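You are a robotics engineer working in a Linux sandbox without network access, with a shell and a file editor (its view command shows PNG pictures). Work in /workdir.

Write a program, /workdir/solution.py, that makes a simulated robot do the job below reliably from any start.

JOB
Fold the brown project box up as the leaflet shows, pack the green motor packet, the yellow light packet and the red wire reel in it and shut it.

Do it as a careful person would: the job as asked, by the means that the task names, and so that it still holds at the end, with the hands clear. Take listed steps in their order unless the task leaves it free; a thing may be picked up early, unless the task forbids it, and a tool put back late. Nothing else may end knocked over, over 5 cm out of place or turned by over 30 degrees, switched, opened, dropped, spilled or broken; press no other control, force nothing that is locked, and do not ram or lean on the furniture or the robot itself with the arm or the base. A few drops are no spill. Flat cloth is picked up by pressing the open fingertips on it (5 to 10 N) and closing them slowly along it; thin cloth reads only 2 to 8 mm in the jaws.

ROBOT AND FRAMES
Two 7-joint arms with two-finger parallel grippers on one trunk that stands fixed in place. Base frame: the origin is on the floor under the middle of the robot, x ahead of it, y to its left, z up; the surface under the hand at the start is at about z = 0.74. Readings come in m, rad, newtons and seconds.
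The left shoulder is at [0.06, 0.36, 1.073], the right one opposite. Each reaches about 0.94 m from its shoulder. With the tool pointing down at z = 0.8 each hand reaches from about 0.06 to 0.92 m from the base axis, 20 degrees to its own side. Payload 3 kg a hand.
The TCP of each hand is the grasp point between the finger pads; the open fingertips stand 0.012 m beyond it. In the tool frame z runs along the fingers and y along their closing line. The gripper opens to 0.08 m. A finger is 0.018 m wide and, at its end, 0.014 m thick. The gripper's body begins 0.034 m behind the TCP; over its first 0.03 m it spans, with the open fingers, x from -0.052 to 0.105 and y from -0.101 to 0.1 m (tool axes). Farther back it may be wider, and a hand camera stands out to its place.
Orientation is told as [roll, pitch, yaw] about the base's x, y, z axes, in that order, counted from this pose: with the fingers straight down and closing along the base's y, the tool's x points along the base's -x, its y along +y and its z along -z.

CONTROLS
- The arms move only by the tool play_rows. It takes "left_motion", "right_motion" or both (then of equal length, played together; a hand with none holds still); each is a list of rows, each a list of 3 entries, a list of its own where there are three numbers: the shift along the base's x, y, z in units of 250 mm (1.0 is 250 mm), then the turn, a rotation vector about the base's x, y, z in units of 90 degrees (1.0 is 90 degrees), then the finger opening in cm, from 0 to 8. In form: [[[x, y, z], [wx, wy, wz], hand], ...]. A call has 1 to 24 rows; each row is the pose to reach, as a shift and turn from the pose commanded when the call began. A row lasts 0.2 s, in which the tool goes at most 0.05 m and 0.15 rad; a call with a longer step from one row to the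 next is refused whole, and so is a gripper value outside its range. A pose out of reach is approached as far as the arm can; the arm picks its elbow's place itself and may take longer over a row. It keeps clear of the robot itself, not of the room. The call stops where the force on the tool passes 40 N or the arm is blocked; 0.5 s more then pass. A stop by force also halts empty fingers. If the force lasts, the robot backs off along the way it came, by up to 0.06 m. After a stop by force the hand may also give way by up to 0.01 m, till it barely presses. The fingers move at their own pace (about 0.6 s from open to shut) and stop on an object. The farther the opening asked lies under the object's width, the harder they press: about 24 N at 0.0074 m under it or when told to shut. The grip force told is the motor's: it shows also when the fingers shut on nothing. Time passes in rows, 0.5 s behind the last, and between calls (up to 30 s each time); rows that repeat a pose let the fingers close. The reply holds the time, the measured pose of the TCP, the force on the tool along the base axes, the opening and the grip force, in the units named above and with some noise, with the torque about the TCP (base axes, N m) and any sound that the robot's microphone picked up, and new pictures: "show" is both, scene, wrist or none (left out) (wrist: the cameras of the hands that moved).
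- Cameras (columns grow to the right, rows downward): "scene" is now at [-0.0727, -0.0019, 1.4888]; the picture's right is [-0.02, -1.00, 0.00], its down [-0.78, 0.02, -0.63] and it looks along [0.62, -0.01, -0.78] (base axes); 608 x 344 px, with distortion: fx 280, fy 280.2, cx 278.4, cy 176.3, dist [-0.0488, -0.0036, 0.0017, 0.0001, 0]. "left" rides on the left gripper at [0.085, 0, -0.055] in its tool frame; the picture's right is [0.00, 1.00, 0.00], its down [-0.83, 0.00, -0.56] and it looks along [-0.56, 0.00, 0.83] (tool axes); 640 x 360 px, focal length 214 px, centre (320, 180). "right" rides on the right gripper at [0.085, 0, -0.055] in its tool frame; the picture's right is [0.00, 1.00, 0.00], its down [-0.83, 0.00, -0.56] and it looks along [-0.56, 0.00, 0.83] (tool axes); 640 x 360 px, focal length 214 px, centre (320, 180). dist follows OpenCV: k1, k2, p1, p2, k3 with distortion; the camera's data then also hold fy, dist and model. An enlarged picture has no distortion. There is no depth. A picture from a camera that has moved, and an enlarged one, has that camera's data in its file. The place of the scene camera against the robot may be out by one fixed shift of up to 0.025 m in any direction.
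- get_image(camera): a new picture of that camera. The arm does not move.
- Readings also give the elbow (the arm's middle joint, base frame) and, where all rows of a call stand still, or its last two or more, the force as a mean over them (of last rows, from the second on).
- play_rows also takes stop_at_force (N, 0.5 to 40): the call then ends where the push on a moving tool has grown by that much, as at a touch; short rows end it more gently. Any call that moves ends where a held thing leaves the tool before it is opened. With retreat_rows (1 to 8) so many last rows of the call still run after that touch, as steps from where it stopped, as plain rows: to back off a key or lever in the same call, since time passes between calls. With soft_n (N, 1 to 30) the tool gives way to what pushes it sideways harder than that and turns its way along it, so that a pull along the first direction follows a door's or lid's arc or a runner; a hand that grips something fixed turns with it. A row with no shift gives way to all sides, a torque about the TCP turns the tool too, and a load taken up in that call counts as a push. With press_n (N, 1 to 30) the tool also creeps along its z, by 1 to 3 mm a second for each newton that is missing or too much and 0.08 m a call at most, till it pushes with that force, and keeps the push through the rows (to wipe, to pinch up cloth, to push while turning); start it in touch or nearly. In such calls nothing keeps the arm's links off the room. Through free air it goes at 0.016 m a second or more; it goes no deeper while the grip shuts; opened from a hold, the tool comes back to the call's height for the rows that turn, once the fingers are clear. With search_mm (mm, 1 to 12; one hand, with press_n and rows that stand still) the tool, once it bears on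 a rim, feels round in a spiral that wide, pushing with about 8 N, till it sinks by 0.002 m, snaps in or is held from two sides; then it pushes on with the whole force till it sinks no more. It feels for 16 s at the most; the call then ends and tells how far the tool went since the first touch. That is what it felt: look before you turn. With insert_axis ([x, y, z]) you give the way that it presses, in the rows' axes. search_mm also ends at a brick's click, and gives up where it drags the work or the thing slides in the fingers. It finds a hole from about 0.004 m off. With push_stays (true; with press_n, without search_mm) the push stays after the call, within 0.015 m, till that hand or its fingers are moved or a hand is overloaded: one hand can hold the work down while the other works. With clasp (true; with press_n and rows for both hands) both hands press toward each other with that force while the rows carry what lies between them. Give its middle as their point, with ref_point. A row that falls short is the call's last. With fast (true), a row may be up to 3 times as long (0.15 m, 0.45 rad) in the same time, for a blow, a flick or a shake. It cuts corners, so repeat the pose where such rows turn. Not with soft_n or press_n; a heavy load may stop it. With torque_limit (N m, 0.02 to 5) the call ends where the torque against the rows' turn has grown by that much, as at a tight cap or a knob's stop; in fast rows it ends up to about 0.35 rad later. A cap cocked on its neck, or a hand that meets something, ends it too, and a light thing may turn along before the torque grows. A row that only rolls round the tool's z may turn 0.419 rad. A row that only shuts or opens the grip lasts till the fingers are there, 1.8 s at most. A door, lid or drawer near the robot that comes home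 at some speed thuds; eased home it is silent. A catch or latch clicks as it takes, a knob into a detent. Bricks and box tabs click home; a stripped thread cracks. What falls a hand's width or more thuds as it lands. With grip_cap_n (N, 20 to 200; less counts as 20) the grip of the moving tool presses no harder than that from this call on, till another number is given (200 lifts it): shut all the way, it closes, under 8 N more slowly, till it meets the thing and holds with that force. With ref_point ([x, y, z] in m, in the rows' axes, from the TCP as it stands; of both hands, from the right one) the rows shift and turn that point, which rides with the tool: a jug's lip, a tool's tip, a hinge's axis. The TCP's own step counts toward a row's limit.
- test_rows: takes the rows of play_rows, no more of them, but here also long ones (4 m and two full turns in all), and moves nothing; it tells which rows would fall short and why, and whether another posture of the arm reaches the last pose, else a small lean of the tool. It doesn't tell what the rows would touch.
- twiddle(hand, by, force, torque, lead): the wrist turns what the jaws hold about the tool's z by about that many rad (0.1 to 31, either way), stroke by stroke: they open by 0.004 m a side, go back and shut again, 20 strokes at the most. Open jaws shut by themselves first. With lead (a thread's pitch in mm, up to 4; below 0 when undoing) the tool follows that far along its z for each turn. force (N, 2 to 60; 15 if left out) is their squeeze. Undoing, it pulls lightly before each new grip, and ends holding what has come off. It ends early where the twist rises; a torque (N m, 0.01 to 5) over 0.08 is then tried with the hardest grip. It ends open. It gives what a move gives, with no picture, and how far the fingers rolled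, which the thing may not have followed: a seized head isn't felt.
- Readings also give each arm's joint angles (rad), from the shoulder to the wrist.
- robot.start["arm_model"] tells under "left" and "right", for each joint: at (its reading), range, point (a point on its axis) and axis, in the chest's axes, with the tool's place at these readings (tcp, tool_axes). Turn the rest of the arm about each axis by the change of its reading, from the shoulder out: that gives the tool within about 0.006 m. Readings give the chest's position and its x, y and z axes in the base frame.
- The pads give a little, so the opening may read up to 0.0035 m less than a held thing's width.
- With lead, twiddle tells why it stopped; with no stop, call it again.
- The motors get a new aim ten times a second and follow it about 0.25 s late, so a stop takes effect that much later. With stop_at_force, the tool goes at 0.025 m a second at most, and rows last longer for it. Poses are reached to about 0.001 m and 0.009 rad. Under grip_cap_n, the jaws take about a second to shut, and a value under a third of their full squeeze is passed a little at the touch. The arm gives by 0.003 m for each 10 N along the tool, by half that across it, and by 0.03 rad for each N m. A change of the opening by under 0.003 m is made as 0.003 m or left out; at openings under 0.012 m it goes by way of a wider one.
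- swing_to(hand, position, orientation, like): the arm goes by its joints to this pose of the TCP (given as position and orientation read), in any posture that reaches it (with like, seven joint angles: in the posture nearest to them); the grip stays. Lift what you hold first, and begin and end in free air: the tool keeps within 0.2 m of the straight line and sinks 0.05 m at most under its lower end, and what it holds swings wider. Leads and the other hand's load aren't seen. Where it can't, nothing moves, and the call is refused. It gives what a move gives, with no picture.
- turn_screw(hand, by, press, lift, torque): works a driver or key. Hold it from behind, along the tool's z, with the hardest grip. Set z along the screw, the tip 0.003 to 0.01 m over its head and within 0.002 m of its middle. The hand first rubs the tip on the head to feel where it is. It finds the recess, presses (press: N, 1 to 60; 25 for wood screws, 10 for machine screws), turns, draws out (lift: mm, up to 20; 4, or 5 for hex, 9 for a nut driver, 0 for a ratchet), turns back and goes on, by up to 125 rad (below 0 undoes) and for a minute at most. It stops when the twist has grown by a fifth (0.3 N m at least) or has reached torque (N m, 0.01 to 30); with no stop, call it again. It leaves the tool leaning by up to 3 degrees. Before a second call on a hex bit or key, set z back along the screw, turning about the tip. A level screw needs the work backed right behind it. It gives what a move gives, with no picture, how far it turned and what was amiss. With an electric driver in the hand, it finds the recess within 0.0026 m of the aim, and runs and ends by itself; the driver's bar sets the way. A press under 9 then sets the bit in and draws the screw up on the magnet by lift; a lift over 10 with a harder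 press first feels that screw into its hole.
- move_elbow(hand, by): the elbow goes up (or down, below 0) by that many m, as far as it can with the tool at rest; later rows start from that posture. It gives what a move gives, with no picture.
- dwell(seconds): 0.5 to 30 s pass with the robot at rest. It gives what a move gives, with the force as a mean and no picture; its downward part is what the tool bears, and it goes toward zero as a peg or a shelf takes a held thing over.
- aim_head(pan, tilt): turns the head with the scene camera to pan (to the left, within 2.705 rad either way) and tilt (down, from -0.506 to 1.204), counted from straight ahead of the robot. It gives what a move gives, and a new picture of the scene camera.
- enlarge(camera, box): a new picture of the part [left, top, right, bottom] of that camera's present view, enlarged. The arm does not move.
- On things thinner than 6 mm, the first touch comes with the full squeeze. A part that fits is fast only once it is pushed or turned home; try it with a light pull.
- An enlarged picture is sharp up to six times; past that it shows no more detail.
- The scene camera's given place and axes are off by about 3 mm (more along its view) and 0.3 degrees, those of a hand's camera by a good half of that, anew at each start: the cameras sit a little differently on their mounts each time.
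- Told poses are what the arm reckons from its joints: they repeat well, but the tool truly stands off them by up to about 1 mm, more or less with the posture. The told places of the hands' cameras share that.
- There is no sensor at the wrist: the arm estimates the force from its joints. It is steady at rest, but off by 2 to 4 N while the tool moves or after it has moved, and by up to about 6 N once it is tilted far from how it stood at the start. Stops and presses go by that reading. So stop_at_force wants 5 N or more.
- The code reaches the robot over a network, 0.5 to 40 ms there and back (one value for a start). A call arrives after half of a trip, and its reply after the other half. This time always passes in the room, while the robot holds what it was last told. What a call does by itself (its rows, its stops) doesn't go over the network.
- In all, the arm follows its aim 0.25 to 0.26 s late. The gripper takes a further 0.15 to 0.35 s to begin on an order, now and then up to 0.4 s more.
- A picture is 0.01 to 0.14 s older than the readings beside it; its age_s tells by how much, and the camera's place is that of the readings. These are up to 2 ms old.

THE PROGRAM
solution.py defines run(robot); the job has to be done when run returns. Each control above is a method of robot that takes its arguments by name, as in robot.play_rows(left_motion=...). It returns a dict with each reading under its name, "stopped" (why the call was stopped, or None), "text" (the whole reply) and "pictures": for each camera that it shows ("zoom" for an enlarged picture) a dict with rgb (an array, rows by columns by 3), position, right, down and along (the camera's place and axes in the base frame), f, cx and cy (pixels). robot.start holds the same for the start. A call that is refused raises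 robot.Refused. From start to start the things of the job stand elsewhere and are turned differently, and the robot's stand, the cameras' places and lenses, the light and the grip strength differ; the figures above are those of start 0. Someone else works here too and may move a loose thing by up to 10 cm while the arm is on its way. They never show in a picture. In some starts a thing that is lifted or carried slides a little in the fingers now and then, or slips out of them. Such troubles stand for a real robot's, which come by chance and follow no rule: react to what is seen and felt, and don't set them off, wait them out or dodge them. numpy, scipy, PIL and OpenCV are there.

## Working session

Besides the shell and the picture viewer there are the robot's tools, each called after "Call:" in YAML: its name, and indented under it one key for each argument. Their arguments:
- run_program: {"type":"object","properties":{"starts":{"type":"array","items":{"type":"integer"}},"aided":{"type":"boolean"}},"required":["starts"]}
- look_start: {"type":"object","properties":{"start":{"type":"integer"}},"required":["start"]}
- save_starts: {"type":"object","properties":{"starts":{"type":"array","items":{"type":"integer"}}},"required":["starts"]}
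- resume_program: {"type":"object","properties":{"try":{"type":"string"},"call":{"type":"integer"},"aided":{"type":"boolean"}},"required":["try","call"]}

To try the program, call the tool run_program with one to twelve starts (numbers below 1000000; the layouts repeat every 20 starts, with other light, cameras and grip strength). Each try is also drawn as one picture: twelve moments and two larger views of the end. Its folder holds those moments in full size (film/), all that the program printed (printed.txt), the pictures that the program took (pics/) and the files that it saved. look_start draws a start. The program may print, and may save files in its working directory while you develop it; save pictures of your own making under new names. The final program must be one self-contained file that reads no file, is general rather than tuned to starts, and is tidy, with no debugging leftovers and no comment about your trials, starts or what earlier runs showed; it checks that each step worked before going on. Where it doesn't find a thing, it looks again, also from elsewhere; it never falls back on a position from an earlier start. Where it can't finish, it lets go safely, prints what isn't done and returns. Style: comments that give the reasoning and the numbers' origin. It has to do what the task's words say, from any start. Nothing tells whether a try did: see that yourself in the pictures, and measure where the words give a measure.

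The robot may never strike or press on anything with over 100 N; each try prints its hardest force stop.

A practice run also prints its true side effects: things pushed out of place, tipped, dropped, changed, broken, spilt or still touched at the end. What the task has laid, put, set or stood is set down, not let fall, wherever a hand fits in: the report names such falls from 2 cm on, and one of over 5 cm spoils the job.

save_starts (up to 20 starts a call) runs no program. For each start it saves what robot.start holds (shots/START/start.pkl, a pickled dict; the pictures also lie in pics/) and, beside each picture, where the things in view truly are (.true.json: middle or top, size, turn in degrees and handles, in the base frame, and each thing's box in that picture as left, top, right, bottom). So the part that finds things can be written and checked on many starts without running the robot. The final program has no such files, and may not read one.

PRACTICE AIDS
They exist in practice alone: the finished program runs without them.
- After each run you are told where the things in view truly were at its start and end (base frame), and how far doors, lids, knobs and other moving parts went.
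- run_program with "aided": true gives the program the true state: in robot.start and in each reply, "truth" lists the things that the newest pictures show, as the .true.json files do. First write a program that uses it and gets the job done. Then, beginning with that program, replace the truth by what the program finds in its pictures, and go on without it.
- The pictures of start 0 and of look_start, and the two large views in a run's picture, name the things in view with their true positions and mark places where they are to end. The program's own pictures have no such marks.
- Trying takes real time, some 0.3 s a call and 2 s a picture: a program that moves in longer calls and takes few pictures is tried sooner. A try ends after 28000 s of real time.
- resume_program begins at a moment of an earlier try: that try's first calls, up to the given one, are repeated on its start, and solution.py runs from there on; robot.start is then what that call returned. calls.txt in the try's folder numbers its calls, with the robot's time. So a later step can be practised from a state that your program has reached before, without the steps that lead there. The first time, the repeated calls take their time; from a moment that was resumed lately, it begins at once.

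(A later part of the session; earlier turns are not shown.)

```bash
cd /workdir && W=210 dev/lg 080 19 'raise the front wall' | sed 's/ l\[.*//' | head -120
```

```text
#133 t234 == raise the front wall
#134 t236     l 0,104,17 o80 F0,-1,-1 r 21,-247,100 o80 F2,1,2 nS89 nFE91 nBE-16 fS89 fFE91 fBE-14
#135 t238     l 0,20,20 o80 F0,0,1 r 21,-247,100 o80 F0,1,1 nS89 nFE91 nBE-16 fS89 fFE91 fBE-14
#136 t238 look box 410,-105 y-0.2 e[ 0.5 -0.2] -0.2 sh0.69 mis636  | 
#137 t240     l 1,21,6 o80 F-3,4,21 r 21,-247,100 o80 F0,0,1 nS89 nFE91 nBE-16 fS89 fFE91 fBE-14
#138 t240 look box 409,-106 y-0.2 e[ 0.4 -0.5] -0.2 sh0.68 mis677  | 
#139 t244     l 0,21,6 o80 F-3,2,21 r -1,-167,14 o0 F2,0,1 nS89 nFE91 nBE-16 fS89 fFE91 fBE-14
#140 t247     l 0,21,5 o80 F-2,5,21 r -1,-160,1 o0 F3,-14,2 nS89 nFE91 nBE-16 fS89 fFE91 fBE-14
#141 t248     l 0,21,5 o80 F-2,5,21 r -1,-160,1 o0 F3,-12,2 nS89 nFE91 nBE-16 fS89 fFE91 fBE-14
#141 t248 edge felt 1.6 l 0,21,5 o80 F-2,5,21 r -1,-160,1 o0 F3,-12,2
#142 t250     l 0,21,5 o80 F-2,5,21 r -1,-141,51 o0 F2,-3,2 FW23 WT14 IW13 nS89 nFE91 nBE-16 fS89 fFE91 fBE-14
#143 t255     l 0,21,5 o80 F-1,5,21 r -1,-141,51 o0 F3,-4,2 FW23 WT14 IW13 nS89 nFE91 nBE-16 fS89 fFE91 fBE-14
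#144 t256     l 0,21,5 o80 F-1,2,20 r -1,-167,9 o0 F0,0,1 FW7 nS89 nFE91 nBE-16 fS89 fFE91 fBE-14
#145 t259     l 0,21,5 o80 F0,2,20 r 0,-70,57 o0 F-1,1,3 FW86 WT8 IW4 nS89 nFE91 nBE-16 fS89 fFE91 fBE-14
#146 t266     l 0,21,5 o80 F0,3,21 r 0,-70,57 o0 F0,2,3 FW86 WT8 IW4 nS89 nFE91 nBE-16 fS89 fFE91 fBE-14
#147 t267     l 0,21,5 o80 F-1,2,21 r 0,-151,50 o0 F2,2,4 FW48 WT4 nS89 nFE91 nBE-16 fS89 fFE91 fBE-14
#148 t271     l 1,20,5 o80 F0,3,21 r 20,-247,100 o80 F0,3,0 FW48 WT4 nS89 nFE91 nBE-16 fS89 fFE91 fBE-14
#149 t271 look box 410,-104 y-0.0 e[0.4 0.3] -0.0 sh0.70 mis704 FW=45/48 | FW48 WT4 nS89 nFE91 nBE-16 fS89 fFE91 fBE-14
#149 t271 == lock the front wall
#150 t273     l 0,21,16 o80 F1,-2,-1 r 20,-247,100 o80 F0,3,0 FW48 WT4 nS89 nFE91 nBE-16 fS89 fFE91 fBE-14
#151 t275     l 0,74,21 o80 F1,0,0 r 20,-248,100 o80 F1,4,0 FW48 WT4 nS89 nFE91 nBE-16 fS89 fFE91 fBE-14
#152 t275 look box 410,-104 y0.1 e[0.2 0.3] 0.1 sh0.67 mis703  | 
#153 t278     l 1,75,7 o80 F-2,2,22 r 20,-248,100 o80 F1,4,0 FW48 WT4 nS89 nFE91 nBE-16 fS89 fFE91 fBE-14
#154 t278 look box 410,-104 y0.1 e[0.2 0.4] 0.1 sh0.64 mis871  | 
#155 t282     l 1,76,7 o80 F-2,1,22 r 0,-167,32 o40 F1,2,2 FW48 WT4 nS89 nFE91 nBE-16 fS89 fFE91 fBE-14
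#156 t284     l 1,75,7 o80 F-2,1,22 r 0,-60,55 o40 F1,-4,4 FW91 WT40 IW13 nS89 nFE95 nBE-16 fS89 fFE95 fBE-14
#157 t286     l 1,75,7 o80 F-1,2,22 r 0,-42,28 o40 F2,5,7 FW90 WT98 IW13 nS90 nFE93 nBE-16 fS90 fFE93 fBE-14
#158 t288     l 0,175,31 o80 F1,-2,1 r 0,-42,28 o40 F-1,2,6 FW90 WT98 IW12 nS90 nFE92 nBE-16 fS90 fFE92 fBE-14
#159 t292     l 0,180,31 o80 F0,-1,0 r 0,-53,14 o9 F2,1,1 FW90 WT71 IW109 nS90 nFE90 nBE-16 fS90 fFE90 fBE-14
#160 t295     l 0,180,31 o80 F1,-2,-1 r 0,-53,5 o9 F2,2,-1 FW90 WT71 IW109 nS90 nFE90 nBE-16 fS90 fFE90 fBE-14
#161 t297     l 0,181,31 o80 F1,-2,-1 r 0,-51,5 o14 F2,2,-1 FW90 WT70 IW108 nS90 nFE90 nBE-16 fS90 fFE90 fBE-14
#162 t300     l 0,180,31 o80 F1,-2,-1 r 0,-47,66 o0 F1,1,-1 FW90 WT70 IW108 nS90 nFE90 nBE-16 fS90 fFE90 fBE-14
#163 t303     l 0,180,31 o80 F1,-3,-1 r 1,-47,47 o0 F-3,-4,28 FW90 WT71 IW108 nS90 nFE90 nBE-16 fS90 fFE90 fBE-14
#164 t304     l 0,180,31 o80 F1,-2,-1 r 1,-47,62 o0 F2,2,2 FW90 WT70 IW108 nS90 nFE90 nBE-16 fS90 fFE90 fBE-14
#164 t304 ! lock the front wall: the tabs have not clicked home.
#165 t306     l 0,181,109 o80 F2,0,-2 r 1,-47,62 o0 F2,2,1 FW90 WT70 IW108 nS90 nFE90 nBE-16 fS90 fFE90 fBE-14
#166 t308     l 0,180,110 o80 F1,0,0 r 1,-48,110 o12 F1,1,0 FW90 WT70 IW108 nS90 nFE90 nBE-16 fS90 fFE90 fBE-14
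#167 t312     l 40,511,231 o80 F1,-1,-1 r 39,-290,231 o80 F2,1,1 FW90 WT70 IW108 nS90 nFE90 nBE-16 fS90 fFE90 fBE-14
#170 t312 look box 410,-109 y-0.0 e[-0.3  0.8] -0.0 sh0.90 mis0 FW=91/90 WT=94/70 IW=82/108 | FW90 WT70 IW108 nS90 nFE90 nBE-16 fS90 fFE90 fBE-14
#171 t318     l 0,76,21 o80 F1,-1,1 r 39,-290,231 o80 F1,2,2 FW90 WT70 IW108 nS90 nFE90 nBE-16 fS90 fFE90 fBE-14
#172 t318 look box 410,-109 y0.1 e[-0.2  1. ] 0.1 sh0.71 mis730  | 
#173 t321     l 1,77,7 o80 F1,1,22 r 40,-289,231 o80 F2,2,1 FW90 WT70 IW108 nS90 nFE90 nBE-16 fS90 fFE90 fBE-14
#174 t321 look box 409,-110 y0.0 e[0.3 1.3] 0.0 sh0.69 mis805  | 
#175 t325     l 1,77,7 o80 F1,1,22 r 0,-48,69 o40 F0,1,1 FW52 WT54 IW63 nS90 nFE89 nBE-16 fS89 fFE89 fBE-14
#176 t327 STOP row 7 (right hand): passed its limit at 40 N (the readings are from after the l 2,73,8 o80 F1,-1,2 r 0,-58,46 o40 F1,0,3
#176 t327     l 2,73,8 o80 F1,-1,2 r 0,-58,46 o40 F1,0,3 FW33 WT67 IW60 nS90 nFE87 nBE-16 fS90 fFE87 fBE-14
#176 t327 ! lock the front wall: row 7 (right hand): passed its limit at 40 N the measured one.
#177 t329     l 2,73,8 o80 F1,-2,2 r 0,-57,110 o52 F0,1,1 FW41 WT54 IW61 nS90 nFE87 nBE-16 fS89 fFE87 fBE-14
#178 t331     l 1,73,109 o80 F1,-1,-1 r 0,-57,110 o52 F1,1,0 FW41 WT54 IW61 nS90 nFE87 nBE-16 fS89 fFE87 fBE-14
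#179 t336     l 41,507,229 o80 F1,-2,0 r 41,-292,230 o80 F0,2,0 FW41 WT54 IW61 nS90 nFE87 nBE-16 fS89 fFE87 fBE-14
#182 t336 look box 409,-106 y0.3 e[0.4 0.9] 0.3 sh0.90 mis68 FW=42/41 WT=56/54 IW=68/61 | FW41 WT54 IW61 nS90 nFE87 nBE-16 fS89 fFE87 fBE-14
#183 t341     l -1,75,21 o80 F1,-1,1 r 41,-292,230 o80 F1,1,1 FW41 WT54 IW61 nS90 nFE87 nBE-16 fS89 fFE87 fBE-14
#184 t341 look box 409,-106 y0.3 e[0.4 0.9] 0.3 sh0.81 mis681  | 
#185 t344     l -1,75,7 o80 F0,1,24 r 40,-292,230 o80 F1,1,1 FW41 WT54 IW61 nS90 nFE87 nBE-16 fS89 fFE87 fBE-14
#186 t344 look box 409,-106 y0.3 e[0.4 0.9] 0.3 sh0.80 mis812  | 
#187 t348     l -1,75,7 o80 F0,1,25 r 1,-75,68 o40 F0,0,1 FW41 WT54 IW61 nS90 nFE87 nBE-16 fS89 fFE87 fBE-14
#188 t350     l -1,75,7 o80 F0,1,25 r 1,-43,27 o40 F3,-1,1 FW79 WT59 IW66 nS90 nFE91 nBE-16 fS89 fFE90 fBE-14
#189 t352     l -1,174,30 o80 F0,-2,-1 r 1,-43,27 o40 F1,0,1 FW77 WT59 IW67 nS90 nFE89 nBE-16 fS89 fFE89 fBE-14
#190 t356     l -1,185,30 o80 F0,-2,0 r 0,-47,14 o29 F0,1,0 FW88 WT14 IW128 Li-4 nS90 nFE89 nBE-16 fS90 fFE89 fBE-14
#191 t359     l -1,179,30 o80 F0,-2,0 r 1,-53,4 o9 F0,0,1 FW90 WT61 IW119 nS90 nFE90 nBE-16 fS90 fFE90 fBE-14
#192 t361     l -1,182,30 o80 F0,-2,1 r 1,-50,4 o14 F0,1,2 FW90 WT60 IW112 nS90 nFE90 nBE-16 fS90 fFE90 fBE-14
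#193 t364     l -1,175,30 o80 F-1,-2,0 r 0,-52,66 o0 F1,1,0 FW52 WT42 IW74 nS90 nFE89 nBE-16 fS90 fFE89 fBE-14
#194 t367     l -1,175,30 o80 F-1,-2,0 r 0,-51,46 o0 F-4,0,25 FW51 WT42 IW82 nS90 nFE93 nBE-16 fS90 fFE93 fBE-14
#195 t368     l -2,176,30 o80 F0,-1,0 r -1,-51,62 o0 F0,1,0 FW51 WT42 IW74 nS90 nFE91 nBE-16 fS90 fFE91 fBE-14
#195 t368 ! lock the front wall: the tabs have not clicked home.
#196 t370     l -2,177,111 o80 F1,-2,-2 r -1,-51,62 o0 F0,0,2 FW51 WT42 IW74 nS90 nFE91 nBE-16 fS89 fFE91 fBE-14
#197 t372     l -1,176,110 o80 F1,-1,-1 r -1,-50,110 o12 F1,1,0 FW51 WT42 IW74 nS90 nFE91 nBE-16 fS89 fFE91 fBE-14
#198 t376     l 40,508,231 o80 F0,-3,0 r 40,-292,230 o80 F0,2,2 FW51 WT42 IW74 nS90 nFE91 nBE-16 fS89 fFE91 fBE-14
#201 t376 look box 410,-107 y0.5 e[-0.4  0.8] 0.5 sh0.92 mis2 FW=52/51 WT=59/42 IW=70/74 | FW51 WT42 IW74 nS90 nFE91 nBE-16 fS89 fFE91 fBE-14
#202 t382     l -2,75,22 o80 F1,0,0 r 40,-292,230 o80 F2,2,-1 FW51 WT42 IW74 nS90 nFE91 nBE-16 fS89 fFE91 fBE-14
#203 t382 look box 410,-107 y0.5 e[-0.3  0.8] 0.5 sh0.79 mis630  | 
#204 t384     l 0,75,7 o80 F-1,2,23 r 41,-292,231 o80 F2,2,-1 FW51 WT42 IW74 nS90 nFE91 nBE-16 fS89 fFE91 fBE-14
#205 t384 look box 410,-107 y0.5 e[0.6 0.6] 0.5 sh0.78 mis736  | 
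#206 t388     l -1,75,7 o80 F0,2,23 r 0,-71,68 o40 F2,3,2 FW51 WT42 IW74 nS90 nFE91 nBE-16 fS89 fFE91 fBE-14
#207 t391     l 0,74,7 o80 F-1,2,23 r 0,-44,27 o40 F0,1,2 FW76 WT47 IW80 nS90 nFE89 nBE-16 fS89 fFE89 fBE-14
#208 t393     l 3,175,31 o80 F0,-2,0 r 0,-44,27 o40 F0,1,0 FW76 WT47 IW80 nS90 nFE89 nBE-16 fS89 fFE89 fBE-14
#209 t396 STOP row 7 (right hand): the held thing left the tool; the commanded pose is now the measured one l 0,158,31 o80 F1,-2,0 r 1,-62,7 o26 F2,2,1
#209 t396     l 0,158,31 o80 F1,-2,0 r 1,-62,7 o26 F2,2,1 FW53 WT33 IW81 nS90 nFE89 nBE-16 fS89 fFE89 fBE-14
#210 t399     l 0,165,31 o80 F2,-2,0 r 1,-68,14 o16 F0,2,0 FW51 WT-14 IW123 nS90 nFE89 nBE-16 fS89 fFE89 fBE-14
#211 t402     l 3,166,32 o80 F1,-2,0 r 0,-66,7 o16 F0,0,7 FW52 WT-7 IW119 nS90 nFE89 nBE-16 fS89 fFE89 fBE-14
#212 t404     l 3,166,32 o80 F1,-2,0 r 0,-66,7 o16 F2,0,1 FW53 WT-7 IW119 nS90 nFE89 nBE-16 fS89 fFE89 fBE-14
#213 t407     l 0,165,32 o80 F1,-1,0 r 1,-63,66 o0 F1,0,3 FW41 WT16 IW77 nS90 nFE89 nBE-16 fS89 fFE89 fBE-14
#214 t411     l -1,174,32 o80 F1,-2,0 r 0,-54,38 o0 F0,0,4 FW31 WT31 IW108 nS91 nFE94 nBE-16 fS90 fFE94 fBE-14
#215 t412     l -1,174,32 o80 F0,-1,0 r 0,-54,62 o0 F1,3,2 FW43 WT19 IW82 nS91 nFE91 nBE-16 fS88 fFE91 fBE-14
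#215 t412 ! lock the front wall: the tabs have not clicked home.
#216 t414     l -2,175,110 o80 F1,-1,-1 r 0,-54,62 o0 F1,3,2 FW43 WT19 IW82 nS88 nFE91 nBE-16 fS88 fFE91 fBE-14
#217 t415     l -1,178,109 o80 F1,0,-1 r 0,-51,110 o12 F2,1,1 FW42 WT15 IW74 nS88 nFE91 nBE-16 fS88 fFE91 fBE-14
#218 t420     l 39,510,229 o80 F1,-3,-1 r 40,-290,230 o80 F-1,2,1 FW42 WT15 IW74 nS88 nFE91 nBE-16 fS88 fFE91 fBE-14
#221 t420 look box 410,-110 y-0.4 e[-0.   0.3] -0.4 sh0.89 mis43 FW=34/42 WT=56/15 IW=42/74 | FW42 WT15 IW74 nS88 nFE91 nBE-16 fS88 fFE91 fBE-14
#222 t426     l 0,75,20 o80 F1,-1,1 r 40,-290,230 o80 F1,1,0 FW42 WT15 IW74 nS88 nFE91 nBE-16 fS88 fFE91 fBE-14
#223 t426 look box 410,-110 y-0.4 e[-0.2  0.3] -0.4 sh0.75 mis708  | 
#224 t428     l 0,74,7 o80 F0,2,24 r 40,-290,230 o80 F1,1,0 FW42 WT15 IW74 nS88 nFE91 nBE-16 fS88 fFE91 fBE-14
#225 t428 look box 410,-110 y-0.4 e[-0.2  0.3] -0.4 sh0.73 mis733  | 
#226 t432     l 0,74,7 o80 F0,2,25 r -1,-79,68 o40 F0,1,1 FW42 WT15 IW74 nS88 nFE91 nBE-16 fS88 fFE91 fBE-14
#227 t435     l 0,74,7 o80 F0,2,25 r -1,-44,27 o40 F2,0,2 FW74 WT11 IW73 nS88 nFE91 nBE-16 fS88 fFE91 fBE-14
#228 t437     l 0,161,31 o80 F0,-2,0 r -1,-57,27 o40 F1,2,2 FW53 WT11 IW73 nS88 nFE91 nBE-16 fS88 fFE90 fBE-14
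#229 t441     l 0,164,30 o80 F-1,-2,-1 r -1,-69,14 o17 F2,2,1 FW50 WT-12 IW119 nS88 nFE90 nBE-16 fS88 fFE90 fBE-14
#230 t444     l 0,164,31 o80 F-1,-2,0 r -1,-68,8 o16 F1,4,10 FW52 WT-8 IW118 nS88 nFE90 nBE-16 fS88 fFE90 fBE-14
#231 t446     l 1,164,30 o80 F-1,-2,-1 r 0,-68,8 o17 F1,2,1 FW52 WT-8 IW118 nS88 nFE90 nBE-16 fS88 fFE90 fBE-14
#232 t449 MOVED brown project box [0.409, -0.099, 0.742] [0.411, -0.063, 0.745]
#232 t449     l -1,128,30 o80 F0,-1,0 r -2,-100,67 o0 F1,1,2 FW31 WT2 IW60 nS88 nFE90 nBE-16 fS88 fFE90 fBE-14
#233 t452     l -1,129,31 o80 F0,-1,-1 r -1,-98,42 o0 F1,1,13 FW7 IW99 nS88 nFE90 nBE-16 fS88 fFE90 fBE-14
#234 t453     l -1,128,30 o80 F0,-2,-1 r -1,-100,62 o0 F1,1,2 FW22 WT7 IW74 nS88 nFE90 nBE-16 fS88 fFE90 fBE-14
#234 t453 ! lock the front wall: the tabs have not clicked home.
#234 t453 PRINT Not done: lock the front wall; fold the near back ear; fold the far back ear; bring the things round to the front; raise the back wall; fold the near wing; fold the far wing; fold the flap; pack
#235 t455     l -1,128,110 o80 F1,0,-1 r -1,-100,62 o0 F1,0,1 FW23 WT7 IW74 nS88 nFE90 nBE-16 fS88 fFE90 fBE-14
#236 t457     l -1,128,110 o80 F2,-1,0 r -2,-100,110 o12 F3,-1,1 FW23 WT7 IW74 nS88 nFE90 nBE-16 fS88 fFE90 fBE-14
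#237 t461     l 39,463,230 o80 F0,0,-1 r 39,-337,230 o80 F1,2,0 FW23 WT7 IW74 nS88 nFE90 nBE-16 fS88 fFE90 fBE-14
#238 t461 FINAL box 410,-110 y-0.4 e[ -1.2 -46.8] -0.4 FW23 WT7 IW74 nS88 nFE90 nBE-16 fS88 fFE90 fBE-14 [('20,409,10', 0), ('156,408,9', 0), ('21,-269,10', 0)]
```

```bash
cd /workdir && for s in 1 4 5 6 10; do echo "--- $s"; W=210 dev/lg 080 $s 'lock the front wall' 'back ear' | sed 's/ l\[.*//' | cut -c1-170| head -40; done; cat runs/078_start1/log.txt | cut -c1-200
```

```text
--- 1
#125 t232 == lock the front wall
#126 t235     l -1,20,18 o80 F1,0,1 r -21,-248,100 o80 F1,2,0 FW48 nS88 nFE91 nBE-12 fS88 fFE90 fBE-12
#127 t236     l -1,73,21 o80 F1,1,2 r -20,-248,100 o80 F0,0,0 FW48 nS88 nFE91 nBE-12 fS88 fFE90 fBE-12
#128 t236 look box 526,-53 y0.4 e[ 0.3 -0.9] 0.4 sh0.62 mis718  | 
#129 t239     l 0,73,7 o80 F-3,3,23 r -21,-248,100 o80 F0,1,0 FW48 nS88 nFE91 nBE-12 fS88 fFE90 fBE-12
#130 t239 look box 526,-53 y0.4 e[ 0.5 -0.7] 0.4 sh0.63 mis913  | 
#131 t243     l 0,73,7 o80 F-3,3,24 r 2,-169,33 o40 F1,2,2 FW48 nS88 nFE91 nBE-12 fS88 fFE90 fBE-12
#132 t245     l 0,73,7 o80 F-3,3,23 r 1,-62,55 o40 F0,-4,1 FW91 WT38 IW13 nS88 nFE94 nBE-12 fS88 fFE94 fBE-12
#133 t247     l 0,73,7 o80 F-3,3,23 r 1,-44,29 o40 F2,1,6 FW90 WT98 IW12 nS90 nFE94 nBE-12 fS90 fFE93 fBE-12
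#134 t249     l -1,174,31 o80 F0,1,0 r 1,-44,29 o40 F1,-1,6 FW90 WT98 IW12 nS90 nFE93 nBE-12 fS90 fFE93 fBE-12
#135 t253     l 0,179,31 o80 F0,0,1 r 1,-53,14 o9 F0,-1,-1 FW90 WT74 IW106 nS89 nFE90 nBE-12 fS89 fFE90 fBE-12
#136 t256     l -1,179,31 o80 F0,0,1 r 1,-53,8 o9 F1,-2,10 FW90 WT75 IW105 nS89 nFE90 nBE-12 fS89 fFE90 fBE-12
#137 t259     l -1,179,31 o80 F0,0,1 r 1,-53,8 o14 F2,0,1 FW90 WT76 IW102 nS89 nFE90 nBE-12 fS89 fFE90 fBE-12
#138 t262     l 0,179,31 o80 F0,0,2 r 1,-48,66 o0 F-1,-2,1 FW90 WT76 IW102 nS89 nFE90 nBE-12 fS89 fFE90 fBE-12
#139 t265 heard: click, click
#139 t265     l -1,179,31 o80 F0,0,2 r 1,-47,45 o0 F-2,0,14 FW90 WT84 IW95 nS89 nFE90 nBE-12 fS89 fFE90 fBE-12
#140 t266     l 0,179,31 o80 F0,1,2 r 1,-48,62 o0 F0,-3,-1 FW89 WT85 IW94 nS89 nFE90 nBE-12 fS89 fFE90 fBE-12
#140 t266 == fold the near back ear
--- 4
#124 t242 == lock the front wall
#125 t244     l 0,20,17 o80 F0,-2,1 r -19,-246,101 o80 F1,1,2 FW49 nS88 nFE91 nBE-13 fS87 fFE91 fBE-11
#126 t246     l 0,75,21 o80 F0,-2,1 r -19,-246,101 o80 F-3,0,0 FW49 nS88 nFE91 nBE-13 fS87 fFE91 fBE-11
#127 t246 look box 559,31 y0.8 e[1.  0.5] 0.8 sh0.70 mis558  | 
#128 t249     l 0,75,7 o80 F-6,0,22 r -20,-246,101 o80 F-3,0,0 FW49 nS88 nFE91 nBE-13 fS87 fFE91 fBE-11
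#129 t249 look box 559,31 y0.8 e[1.1 0.5] 0.8 sh0.71 mis652  | 
#130 t253     l 0,75,7 o80 F-6,0,22 r 3,-168,32 o40 F-1,0,3 FW49 nS88 nFE91 nBE-13 fS87 fFE91 fBE-11
#131 t255     l 0,75,7 o80 F-6,0,22 r 2,-61,55 o40 F-4,-5,6 FW91 WT41 IW13 BW2 nS88 nFE96 nBE-13 fS87 fFE96 fBE-11
#132 t257     l 0,75,7 o80 F-6,0,22 r 2,-43,29 o40 F-1,2,6 FW90 WT96 IW12 nS91 nFE95 nBE-13 fS91 fFE95 fBE-11
#133 t259     l 0,176,32 o80 F1,-2,1 r 2,-43,28 o40 F-1,1,7 FW90 WT98 IW11 nS91 nFE94 nBE-13 fS91 fFE94 fBE-11
#134 t264     l 4,179,31 o80 F1,-1,1 r 2,-54,14 o9 F-1,-1,0 FW90 WT71 IW109 nS89 nFE90 nBE-13 fS89 fFE90 fBE-11
#135 t267     l 3,178,31 o80 F0,-1,1 r 2,-54,10 o9 F-5,-3,15 FW90 WT72 IW108 nS89 nFE90 nBE-13 fS89 fFE90 fBE-11
#136 t270     l 3,179,31 o80 F0,-1,1 r 2,-53,10 o14 F-3,0,2 FW90 WT75 IW103 nS89 nFE90 nBE-13 fS89 fFE90 fBE-11
#137 t272     l 3,180,31 o80 F0,-2,1 r 1,-48,66 o0 F-2,0,0 FW90 WT75 IW103 nS89 nFE90 nBE-13 fS89 fFE90 fBE-11
#138 t276 heard: click, click
#138 t276     l 2,179,31 o80 F0,-2,1 r 1,-47,45 o0 F-6,0,16 FW91 WT84 IW95 nS89 nFE90 nBE-13 fS89 fFE90 fBE-11
#139 t277     l 3,180,31 o80 F1,-2,1 r 2,-47,62 o0 F0,0,0 FW89 WT84 IW95 nS89 nFE90 nBE-13 fS89 fFE90 fBE-11
#139 t277 == fold the near back ear
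--- 5
#138 t249 == lock the front wall
#139 t251     l 0,22,17 o80 F0,0,-1 r -14,-245,101 o80 F1,1,0 FW48 WT4 nS88 nFE91 nBE-13 fS89 fFE92 fBE-13
#140 t253     l 2,76,21 o80 F0,1,0 r -14,-246,101 o80 F1,-2,0 FW48 WT4 nS88 nFE91 nBE-13 fS89 fFE92 fBE-13
#141 t253 look box 467,-112 y-1.1 e[0.5 1.4] -0.1 sh0.65 mis680  | 
#142 t255     l 1,76,7 o80 F-3,5,21 r -14,-245,101 o80 F2,-1,0 FW48 WT4 nS88 nFE91 nBE-13 fS89 fFE92 fBE-13
#143 t255 look box 467,-112 y-1.1 e[0.6 1.3] -0.1 sh0.64 mis744  | 
#144 t260     l 1,75,7 o80 F-3,5,22 r 1,-168,33 o40 F4,2,0 FW48 WT4 nS88 nFE91 nBE-13 fS89 fFE92 fBE-13
#145 t262     l 1,75,7 o80 F-3,5,21 r 0,-60,55 o40 F0,-4,2 FW91 WT41 IW12 nS88 nFE96 nBE-13 fS88 fFE96 fBE-13
#146 t263     l 1,75,7 o80 F-3,4,21 r 1,-42,29 o40 F3,2,4 FW91 WT97 IW12 nS91 nFE96 nBE-13 fS91 fFE96 fBE-13
#147 t265     l -2,175,32 o80 F2,0,1 r 1,-42,28 o40 F2,1,4 FW91 WT98 IW11 nS91 nFE95 nBE-13 fS91 fFE95 fBE-13
#148 t268 STOP row 13 (right hand): the held thing left the tool; the commanded pose is now the measured one l -1,176,31 o80 F1,2,1 r 1,-52,13 o11 F3,1,-1
#148 t268     l -1,176,31 o80 F1,2,1 r 1,-52,13 o11 F3,1,-1 FW90 WT71 IW107 nS91 nFE90 nBE-13 fS91 fFE90 fBE-13
#149 t270     l -2,180,31 o80 F2,2,1 r 1,-54,14 o9 F2,-1,1 FW90 WT71 IW109 nS91 nFE90 nBE-13 fS91 fFE90 fBE-13
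#150 t273     l -2,180,31 o80 F2,2,1 r 1,-53,13 o9 F0,-3,17 FW90 WT73 IW107 nS91 nFE90 nBE-13 fS91 fFE90 fBE-13
#151 t276     l -2,180,31 o80 F1,2,1 r 1,-53,13 o14 F3,0,1 FW90 WT75 IW104 nS91 nFE90 nBE-13 fS91 fFE90 fBE-13
#152 t279     l -2,179,31 o80 F1,1,0 r 1,-49,67 o0 F3,1,0 FW90 WT75 IW104 nS91 nFE90 nBE-13 fS91 fFE90 fBE-13
#153 t282 heard: click, click
#153 t282     l -2,179,31 o80 F1,1,0 r 3,-48,46 o0 F1,-1,18 FW90 WT86 IW93 nS91 nFE90 nBE-13 fS91 fFE90 fBE-13
#154 t283     l -2,179,31 o80 F1,1,0 r 0,-49,62 o0 F1,2,0 FW89 WT86 IW93 nS91 nFE90 nBE-13 fS91 fFE90 fBE-13
#154 t283 == fold the near back ear
--- 6
#137 t252 == lock the front wall
#138 t254     l -2,21,17 o80 F0,2,-1 r -25,-246,100 o80 F0,1,2 FW49 nS89 nFE91 nBE-13 fS89 fFE91 fBE-14
#139 t256     l 0,75,22 o80 F1,1,-2 r -25,-246,100 o80 F-1,0,2 FW49 nS89 nFE91 nBE-13 fS89 fFE91 fBE-14
#140 t256 look box 488,-86 y1.2 e[-0.4  0.6] 0.2 sh0.66 mis579  | 
#141 t259     l -1,75,7 o80 F-4,4,22 r -25,-246,100 o80 F-1,0,2 FW49 nS89 nFE91 nBE-13 fS89 fFE91 fBE-14
#142 t259 look box 488,-87 y1.2 e[-0.4  0.4] 0.2 sh0.65 mis725  | 
#143 t263     l -1,75,7 o80 F-5,4,22 r 0,-168,32 o40 F1,2,2 FW49 nS89 nFE91 nBE-13 fS89 fFE91 fBE-14
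#144 t265     l -1,75,7 o80 F-5,4,22 r 0,-61,56 o39 F-1,-5,4 FW91 WT39 IW13 nS89 nFE96 nBE-13 fS89 fFE96 fBE-14
#145 t267     l -1,75,7 o80 F-4,4,22 r 0,-43,29 o40 F-1,2,5 FW90 WT97 IW12 nS90 nFE93 nBE-13 fS90 fFE93 fBE-14
#146 t269     l 1,175,31 o80 F0,2,-1 r 0,-43,28 o40 F-2,2,6 FW90 WT98 IW13 nS90 nFE92 nBE-13 fS90 fFE92 fBE-14
#147 t270 STOP row 7 (right hand): the held thing left the tool; the commanded pose is now the measured one l 1,174,31 o80 F1,2,-2 r 0,-46,7 o25 F1,-1,3
#147 t270     l 1,174,31 o80 F1,2,-2 r 0,-46,7 o25 F1,-1,3 FW88 WT97 IW60 nS90 nFE90 nBE-13 fS90 fFE90 fBE-14
#148 t273     l 1,180,31 o80 F1,2,-2 r 0,-53,14 o9 F1,1,1 FW90 WT73 IW107 nS90 nFE90 nBE-13 fS90 fFE90 fBE-14
#149 t276     l 1,180,31 o80 F1,2,-2 r 0,-53,7 o9 F-3,-1,14 FW90 WT75 IW105 nS90 nFE90 nBE-13 fS90 fFE90 fBE-14
#150 t279     l 1,181,31 o80 F1,2,-2 r 0,-52,7 o14 F0,1,2 FW90 WT76 IW102 nS90 nFE90 nBE-13 fS90 fFE90 fBE-14
#151 t282     l 1,178,31 o80 F0,1,-1 r 0,-49,66 o0 F-1,0,1 FW90 WT77 IW102 nS90 nFE90 nBE-13 fS90 fFE90 fBE-14
#152 t285 heard: click, click
#152 t285     l 1,178,31 o80 F0,0,-1 r 0,-48,46 o0 F-6,1,21 FW91 WT90 IW89 nS90 nFE90 nBE-13 fS90 fFE90 fBE-14
#153 t286     l 1,179,31 o80 F0,0,-1 r -1,-49,61 o0 F-1,1,1 FW89 WT90 IW89 nS90 nFE90 nBE-13 fS90 fFE90 fBE-14
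#153 t286 == fold the near back ear
--- 10
#142 t253 == lock the front wall
#143 t255     l 0,22,17 o80 F-1,1,0 r -19,-245,100 o80 F0,-2,0 FW49 nS89 nFE91 nBE-14 fS89 fFE92 fBE-14
#144 t257     l 1,76,21 o80 F-2,-1,1 r -19,-245,100 o80 F1,1,0 FW49 nS89 nFE91 nBE-14 fS89 fFE92 fBE-14
#145 t257 look box 455,-119 y0.9 e[1.1 1. ] 0.9 sh0.66 mis696  | 
#146 t260     l 0,75,7 o80 F-5,4,19 r -19,-245,100 o80 F1,1,0 FW49 nS89 nFE91 nBE-14 fS89 fFE92 fBE-14
#147 t260 look box 455,-119 y0.9 e[1.1 0.8] 0.9 sh0.67 mis773  | 
#148 t264     l 0,75,7 o80 F-5,2,19 r 3,-168,31 o40 F0,-1,2 FW49 nS89 nFE91 nBE-14 fS89 fFE92 fBE-14
#149 t266     l 0,75,7 o80 F-4,2,19 r 2,-60,55 o40 F0,-4,4 FW91 WT41 IW13 nS89 nFE96 nBE-14 fS89 fFE96 fBE-14
#150 t268     l 0,75,7 o80 F-4,3,19 r 2,-43,29 o40 F1,3,6 FW90 WT97 IW12 nS91 nFE95 nBE-14 fS91 fFE96 fBE-14
#151 t269     l -1,175,31 o80 F-1,0,1 r 2,-43,28 o40 F-1,0,6 FW90 WT98 IW12 nS92 nFE95 nBE-14 fS92 fFE95 fBE-14
#152 t274     l 3,180,31 o80 F-1,1,2 r 1,-53,14 o9 F3,1,1 FW90 WT75 IW106 nS89 nFE90 nBE-14 fS89 fFE90 fBE-14
#153 t277     l 2,179,31 o80 F-1,1,2 r 1,-54,9 o9 F-3,-1,10 FW90 WT76 IW104 nS89 nFE90 nBE-14 fS89 fFE90 fBE-14
#154 t280     l 2,180,31 o80 F-1,0,2 r 1,-53,9 o14 F-1,1,1 FW90 WT77 IW102 nS89 nFE90 nBE-14 fS89 fFE90 fBE-14
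#155 t283     l 2,177,31 o80 F-2,-1,2 r 0,-51,66 o0 F1,-1,-1 FW90 WT77 IW102 nS89 nFE90 nBE-14 fS89 fFE90 fBE-14
#156 t286 heard: click, click
#156 t286     l 1,177,31 o80 F-2,-1,2 r 0,-50,46 o0 F-5,-1,24 FW91 WT90 IW89 nS89 nFE90 nBE-14 fS89 fFE90 fBE-14
#157 t287     l 2,177,31 o80 F-2,-1,2 r 0,-51,61 o0 F0,0,0 FW89 WT90 IW89 nS89 nFE90 nBE-14 fS89 fFE90 fBE-14
#157 t287 == fold the near back ear
#113 t237 start l 0,173,31 o80 F2,0,1 r 1,-60,13 o9 F0,1,-1 FW47.7 WT1.4 IW1.4 nS88.9 nFE92.9 fS87.5 fFE89.8
#114 t238 down -2 l 0,179,31 o80 F2,0,1 r 1,-54,11 o9 F-1,-1,-1 FW90.0 WT69.9 IW110.2 nS90.6 nFE89.6 fS90.4 fFE89.6 39.8
#115 t239 down -4 l 0,180,31 o80 F1,0,1 r 1,-53,9 o9 F1,-1,-2 FW90.0 WT69.9 IW110.2 nS90.6 nFE89.6 fS90.4 fFE89.6 39.0
#116 t240 down -6 l 0,180,31 o80 F1,0,1 r 1,-53,7 o9 F-1,0,1 FW90.0 WT70.0 IW110.1 nS90.6 nFE89.6 fS90.4 fFE89.6 39.0
#117 t241 down -8 l 0,180,31 o80 F2,0,1 r 1,-53,6 o9 F-1,1,0 FW90.0 WT70.1 IW110.0 nS90.6 nFE89.6 fS90.4 fFE89.6 38.9
#118 t242 down -10 l -2,180,31 o80 F1,0,1 r 1,-53,6 o9 F-2,0,3 FW90.0 WT70.3 IW109.9 nS90.6 nFE89.6 fS90.4 fFE89.6 38.9
#119 t242 down -12 l -2,179,31 o80 F1,0,1 r 1,-54,6 o9 F0,0,7 FW90.0 WT70.5 IW109.6 nS90.6 nFE89.6 fS90.4 fFE89.6 38.9
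#120 t243 down -14 l -2,179,31 o80 F2,0,0 r 1,-54,5 o9 F-3,-2,16 FW90.0 WT70.9 IW109.3 nS90.6 nFE89.6 fS90.4 fFE89.6 39.3
#121 t244 down -11 l -2,179,31 o80 F2,0,1 r 1,-54,5 o9 F-2,0,5 FW90.0 WT71.3 IW109.0 nS90.6 nFE89.6 fS90.4 fFE89.6 38.9
#122 t246 ease l 0,181,31 o80 F1,0,1 r 2,-53,5 o14 F1,-1,-2 FW89.6 WT74.4 IW104.3 nS90.6 nFE89.6 fS90.4 fFE89.6
#123 t248 open l 0,181,31 o80 F1,0,1 r 2,-53,5 o30 F1,-1,-2 FW89.6 WT74.4 IW104.3 nS90.6 nFE89.6 fS90.4 fFE89.6
#125 t251 up l 0,181,31 o80 F1,1,1 r 1,-53,64 o0 F0,0,-1 FW89.6 WT74.4 IW104.3 nS90.6 nFE89.6 fS90.4 fFE89.6
#126 t252 press 54 l 0,181,31 o80 F1,1,1 r 0,-47,55 o0 F-1,0,1 FW89.6 WT74.4 IW104.3 nS90.6 nFE89.6 fS90.4 fFE89.6
#127 t253 press 50 l 0,181,31 o80 F1,1,1 r 0,-47,51 o0 F-1,0,1 FW89.6 WT74.4 IW104.3 nS90.6 nFE89.6 fS90.4 fFE89.6
#128 t254 press 48 l 0,181,31 o80 F1,1,1 r 0,-47,49 o0 F0,1,0 FW89.6 WT74.4 IW104.3 nS90.6 nFE89.6 fS90.4 fFE89.6
#129 t255 press 46 l 0,181,31 o80 F1,1,1 r 0,-47,48 o0 F1,0,1 FW89.5 WT77.3 IW101.5 nS90.6 nFE89.6 fS90.4 fFE89.6
#130 t256 heard: click, click
#130 t256 press 44 l 0,181,31 o80 F1,1,1 r 0,-47,46 o0 F1,1,4 FW89.4 WT80.7 IW98.2 nS90.5 nFE89.6 fS90.4 fFE89.6
#131 t256 press 42 l -1,181,31 o80 F1,1,1 r 0,-46,46 o0 F1,0,8 FW89.5 WT80.7 IW98.2 nS90.5 nFE89.6 fS90.4 fFE89.6
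#132 t257 press 40 l -1,181,31 o80 F1,1,1 r 1,-46,45 o0 F0,0,12 FW90.0 WT80.9 IW98.0 nS90.5 nFE89.6 fS90.4 fFE89.6
#133 t258 press 38 l -1,181,31 o80 F1,1,1 r 1,-46,46 o0 F-1,0,18 FW90.2 WT85.1 IW93.9 nS90.5 nFE89.7 fS90.4 fFE89.7
#134 t259 press 37 l -1,181,31 o80 F1,1,1 r 1,-46,45 o0 F-2,0,19 FW90.4 WT85.1 IW93.9 nS90.5 nFE89.8 fS90.4 fFE89.8
#135 t260 press 36 l -2,181,31 o80 F1,1,1 r 0,-46,45 o0 F-2,0,22 FW90.6 WT85.3 IW93.7 nS90.5 nFE90.0 fS90.4 fFE90.0
#136 t261 press 35 l -2,181,31 o80 F1,1,1 r 0,-46,45 o0 F-3,-1,24 FW90.6 WT86.8 IW92.2 nS90.5 nFE90.0 fS90.4 fFE90.0
#137 t262 press 50 l -1,181,31 o80 F1,1,2 r -1,-47,51 o0 F0,0,-1 FW89.3 WT86.9 IW92.1 nS90.5 nFE89.6 fS90.4 fFE89.5
```

```bash
cd /workdir && W=230 dev/lg 080 5 'near back ear' 'bring the' | sed 's/ l\[.*//' | cut -c1-170| head -70
```

```text
#154 t283 == fold the near back ear
#155 t287     l -2,179,31 o80 F0,2,0 r 1,-41,65 o79 F3,0,0 WT86 nBE-13 fBE-13
#156 t287 look box 466,-115 y-1.1 e[0.1 1. ] -0.1 sh0.65 mis319  | 
#157 t290     l -2,185,31 o80 F0,2,0 r -1,-38,43 o79 F1,0,1 nBE-13 fBE-13
#157 t290 ! fold the near back ear: the fingers found nothing to hold down.
#158 t292     l -2,186,110 o80 F2,0,-1 r 0,-37,43 o79 F2,0,-2 nBE-13 fBE-13
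#159 t293     l -1,186,110 o80 F1,0,0 r 0,-38,110 o79 F1,0,-1 nBE-13 fBE-13
#160 t296     l -25,523,230 o80 F0,-1,-1 r -11,-277,230 o79 F2,0,1 nBE-13 fBE-13
#163 t296 look box 466,-122 y-1.0 e[0.2 1.4] -0.0 sh0.91 mis0 nBE=-10/-13 | nBE-13 fBE-13
#164 t300     l -25,523,230 o80 F-1,0,-1 r 0,-43,64 o79 F2,0,-2 nBE-13 fBE-13
#165 t300 look box 466,-122 y-1.1 e[0.1 1.4] -0.1 sh0.83 mis62  | 
#166 t303     l -25,526,230 o80 F-1,0,-1 r 1,-40,43 o79 F3,3,4 nBE-13 fBE-13
#166 t303 ! fold the near back ear: the fingers found nothing to hold down.
#167 t304     l -25,527,240 o80 F-1,0,-2 r 1,-39,43 o79 F3,3,4 nBE-13 fBE-13
#168 t306     l -25,528,240 o80 F-1,0,-1 r 0,-39,109 o79 F2,0,-3 nBE-13 fBE-13
#169 t309     l -25,528,230 o80 F0,-1,1 r -12,-274,229 o79 F2,2,-1 nBE-13 fBE-13
#172 t309 look box 466,-127 y-1.3 e[0.2 1.4] -0.3 sh0.91 mis0 nBE=-10/-13 | nBE-13 fBE-13
#173 t312     l -25,528,230 o80 F-1,0,1 r -1,-44,64 o79 F2,0,1 nBE-13 fBE-13
#174 t312 look box 466,-127 y-1.3 e[0.2 1.5] -0.3 sh0.80 mis62  | 
#175 t315     l -25,528,230 o80 F0,0,1 r -1,-43,50 o79 F-1,1,26 WT94 IW85 nBE-13 fBE-13
#176 t315 look box 466,-126 y-1.4 e[-0.   1.7] -0.4 sh0.76 mis108  | 
#177 t319     l -97,96,8 o50 F0,-1,1 r -1,-43,50 o79 F-1,2,27 WT94 IW85 nBE-13 fBE-13
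#178 t321     l -32,60,8 o20 F0,-1,0 r -1,-43,50 o79 F0,1,26 WT94 IW85 nBE106 fBE-13
#179 t324     l -80,28,25 o20 F-2,1,0 r 0,-43,50 o79 F0,1,26 WT94 IW85 nBE154 fBE-13
#180 t330     l -80,28,25 o20 F-2,1,0 r 0,-43,50 o79 F0,1,26 WT94 IW85 nBE154 fBE-13
#181 t332     l -70,73,61 o46 F-1,1,-1 r 0,-43,50 o79 F0,1,26 WT94 IW85 nBE90 fBE-13
#182 t335     l -24,335,100 o80 F-1,1,0 r 0,-43,50 o79 F1,1,26 WT94 IW85 nBE90 fBE-13
#183 t335 look box 466,-126 y-1.4 e[0.2 1.7] -0.4 sh0.76 mis81 nBE=92/90 | WT94 IW85 nBE90 fBE-13
#183 t335 == fold the far back ear
#184 t339     l 99,93,7 o50 F0,0,2 r 0,-43,50 o79 F0,0,24 WT94 IW85 nBE90 fBE-13
#185 t342     l 34,58,8 o20 F1,0,1 r 0,-44,50 o79 F0,0,25 WT94 IW85 nBE90 fBE110
#186 t344     l 81,26,25 o20 F0,1,-1 r 0,-43,50 o79 F0,0,25 WT94 IW85 nBE90 fBE155
#187 t351     l 81,26,25 o20 F0,1,-1 r 0,-43,50 o79 F0,0,25 WT94 IW85 nBE90 fBE155
#188 t352     l 72,71,60 o46 F1,0,0 r 0,-43,50 o79 F-1,0,25 WT94 IW85 nBE90 fBE90
#189 t355     l -24,335,100 o79 F2,-1,0 r 0,-44,50 o79 F0,0,26 WT94 IW85 nBE90 fBE90
#190 t355 look box 466,-126 y-1.4 e[0.3 1.6] -0.4 sh0.79 mis86 fBE=92/90 | WT94 IW85 nBE90 fBE90
#190 t355 == bring the things round to the front
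```

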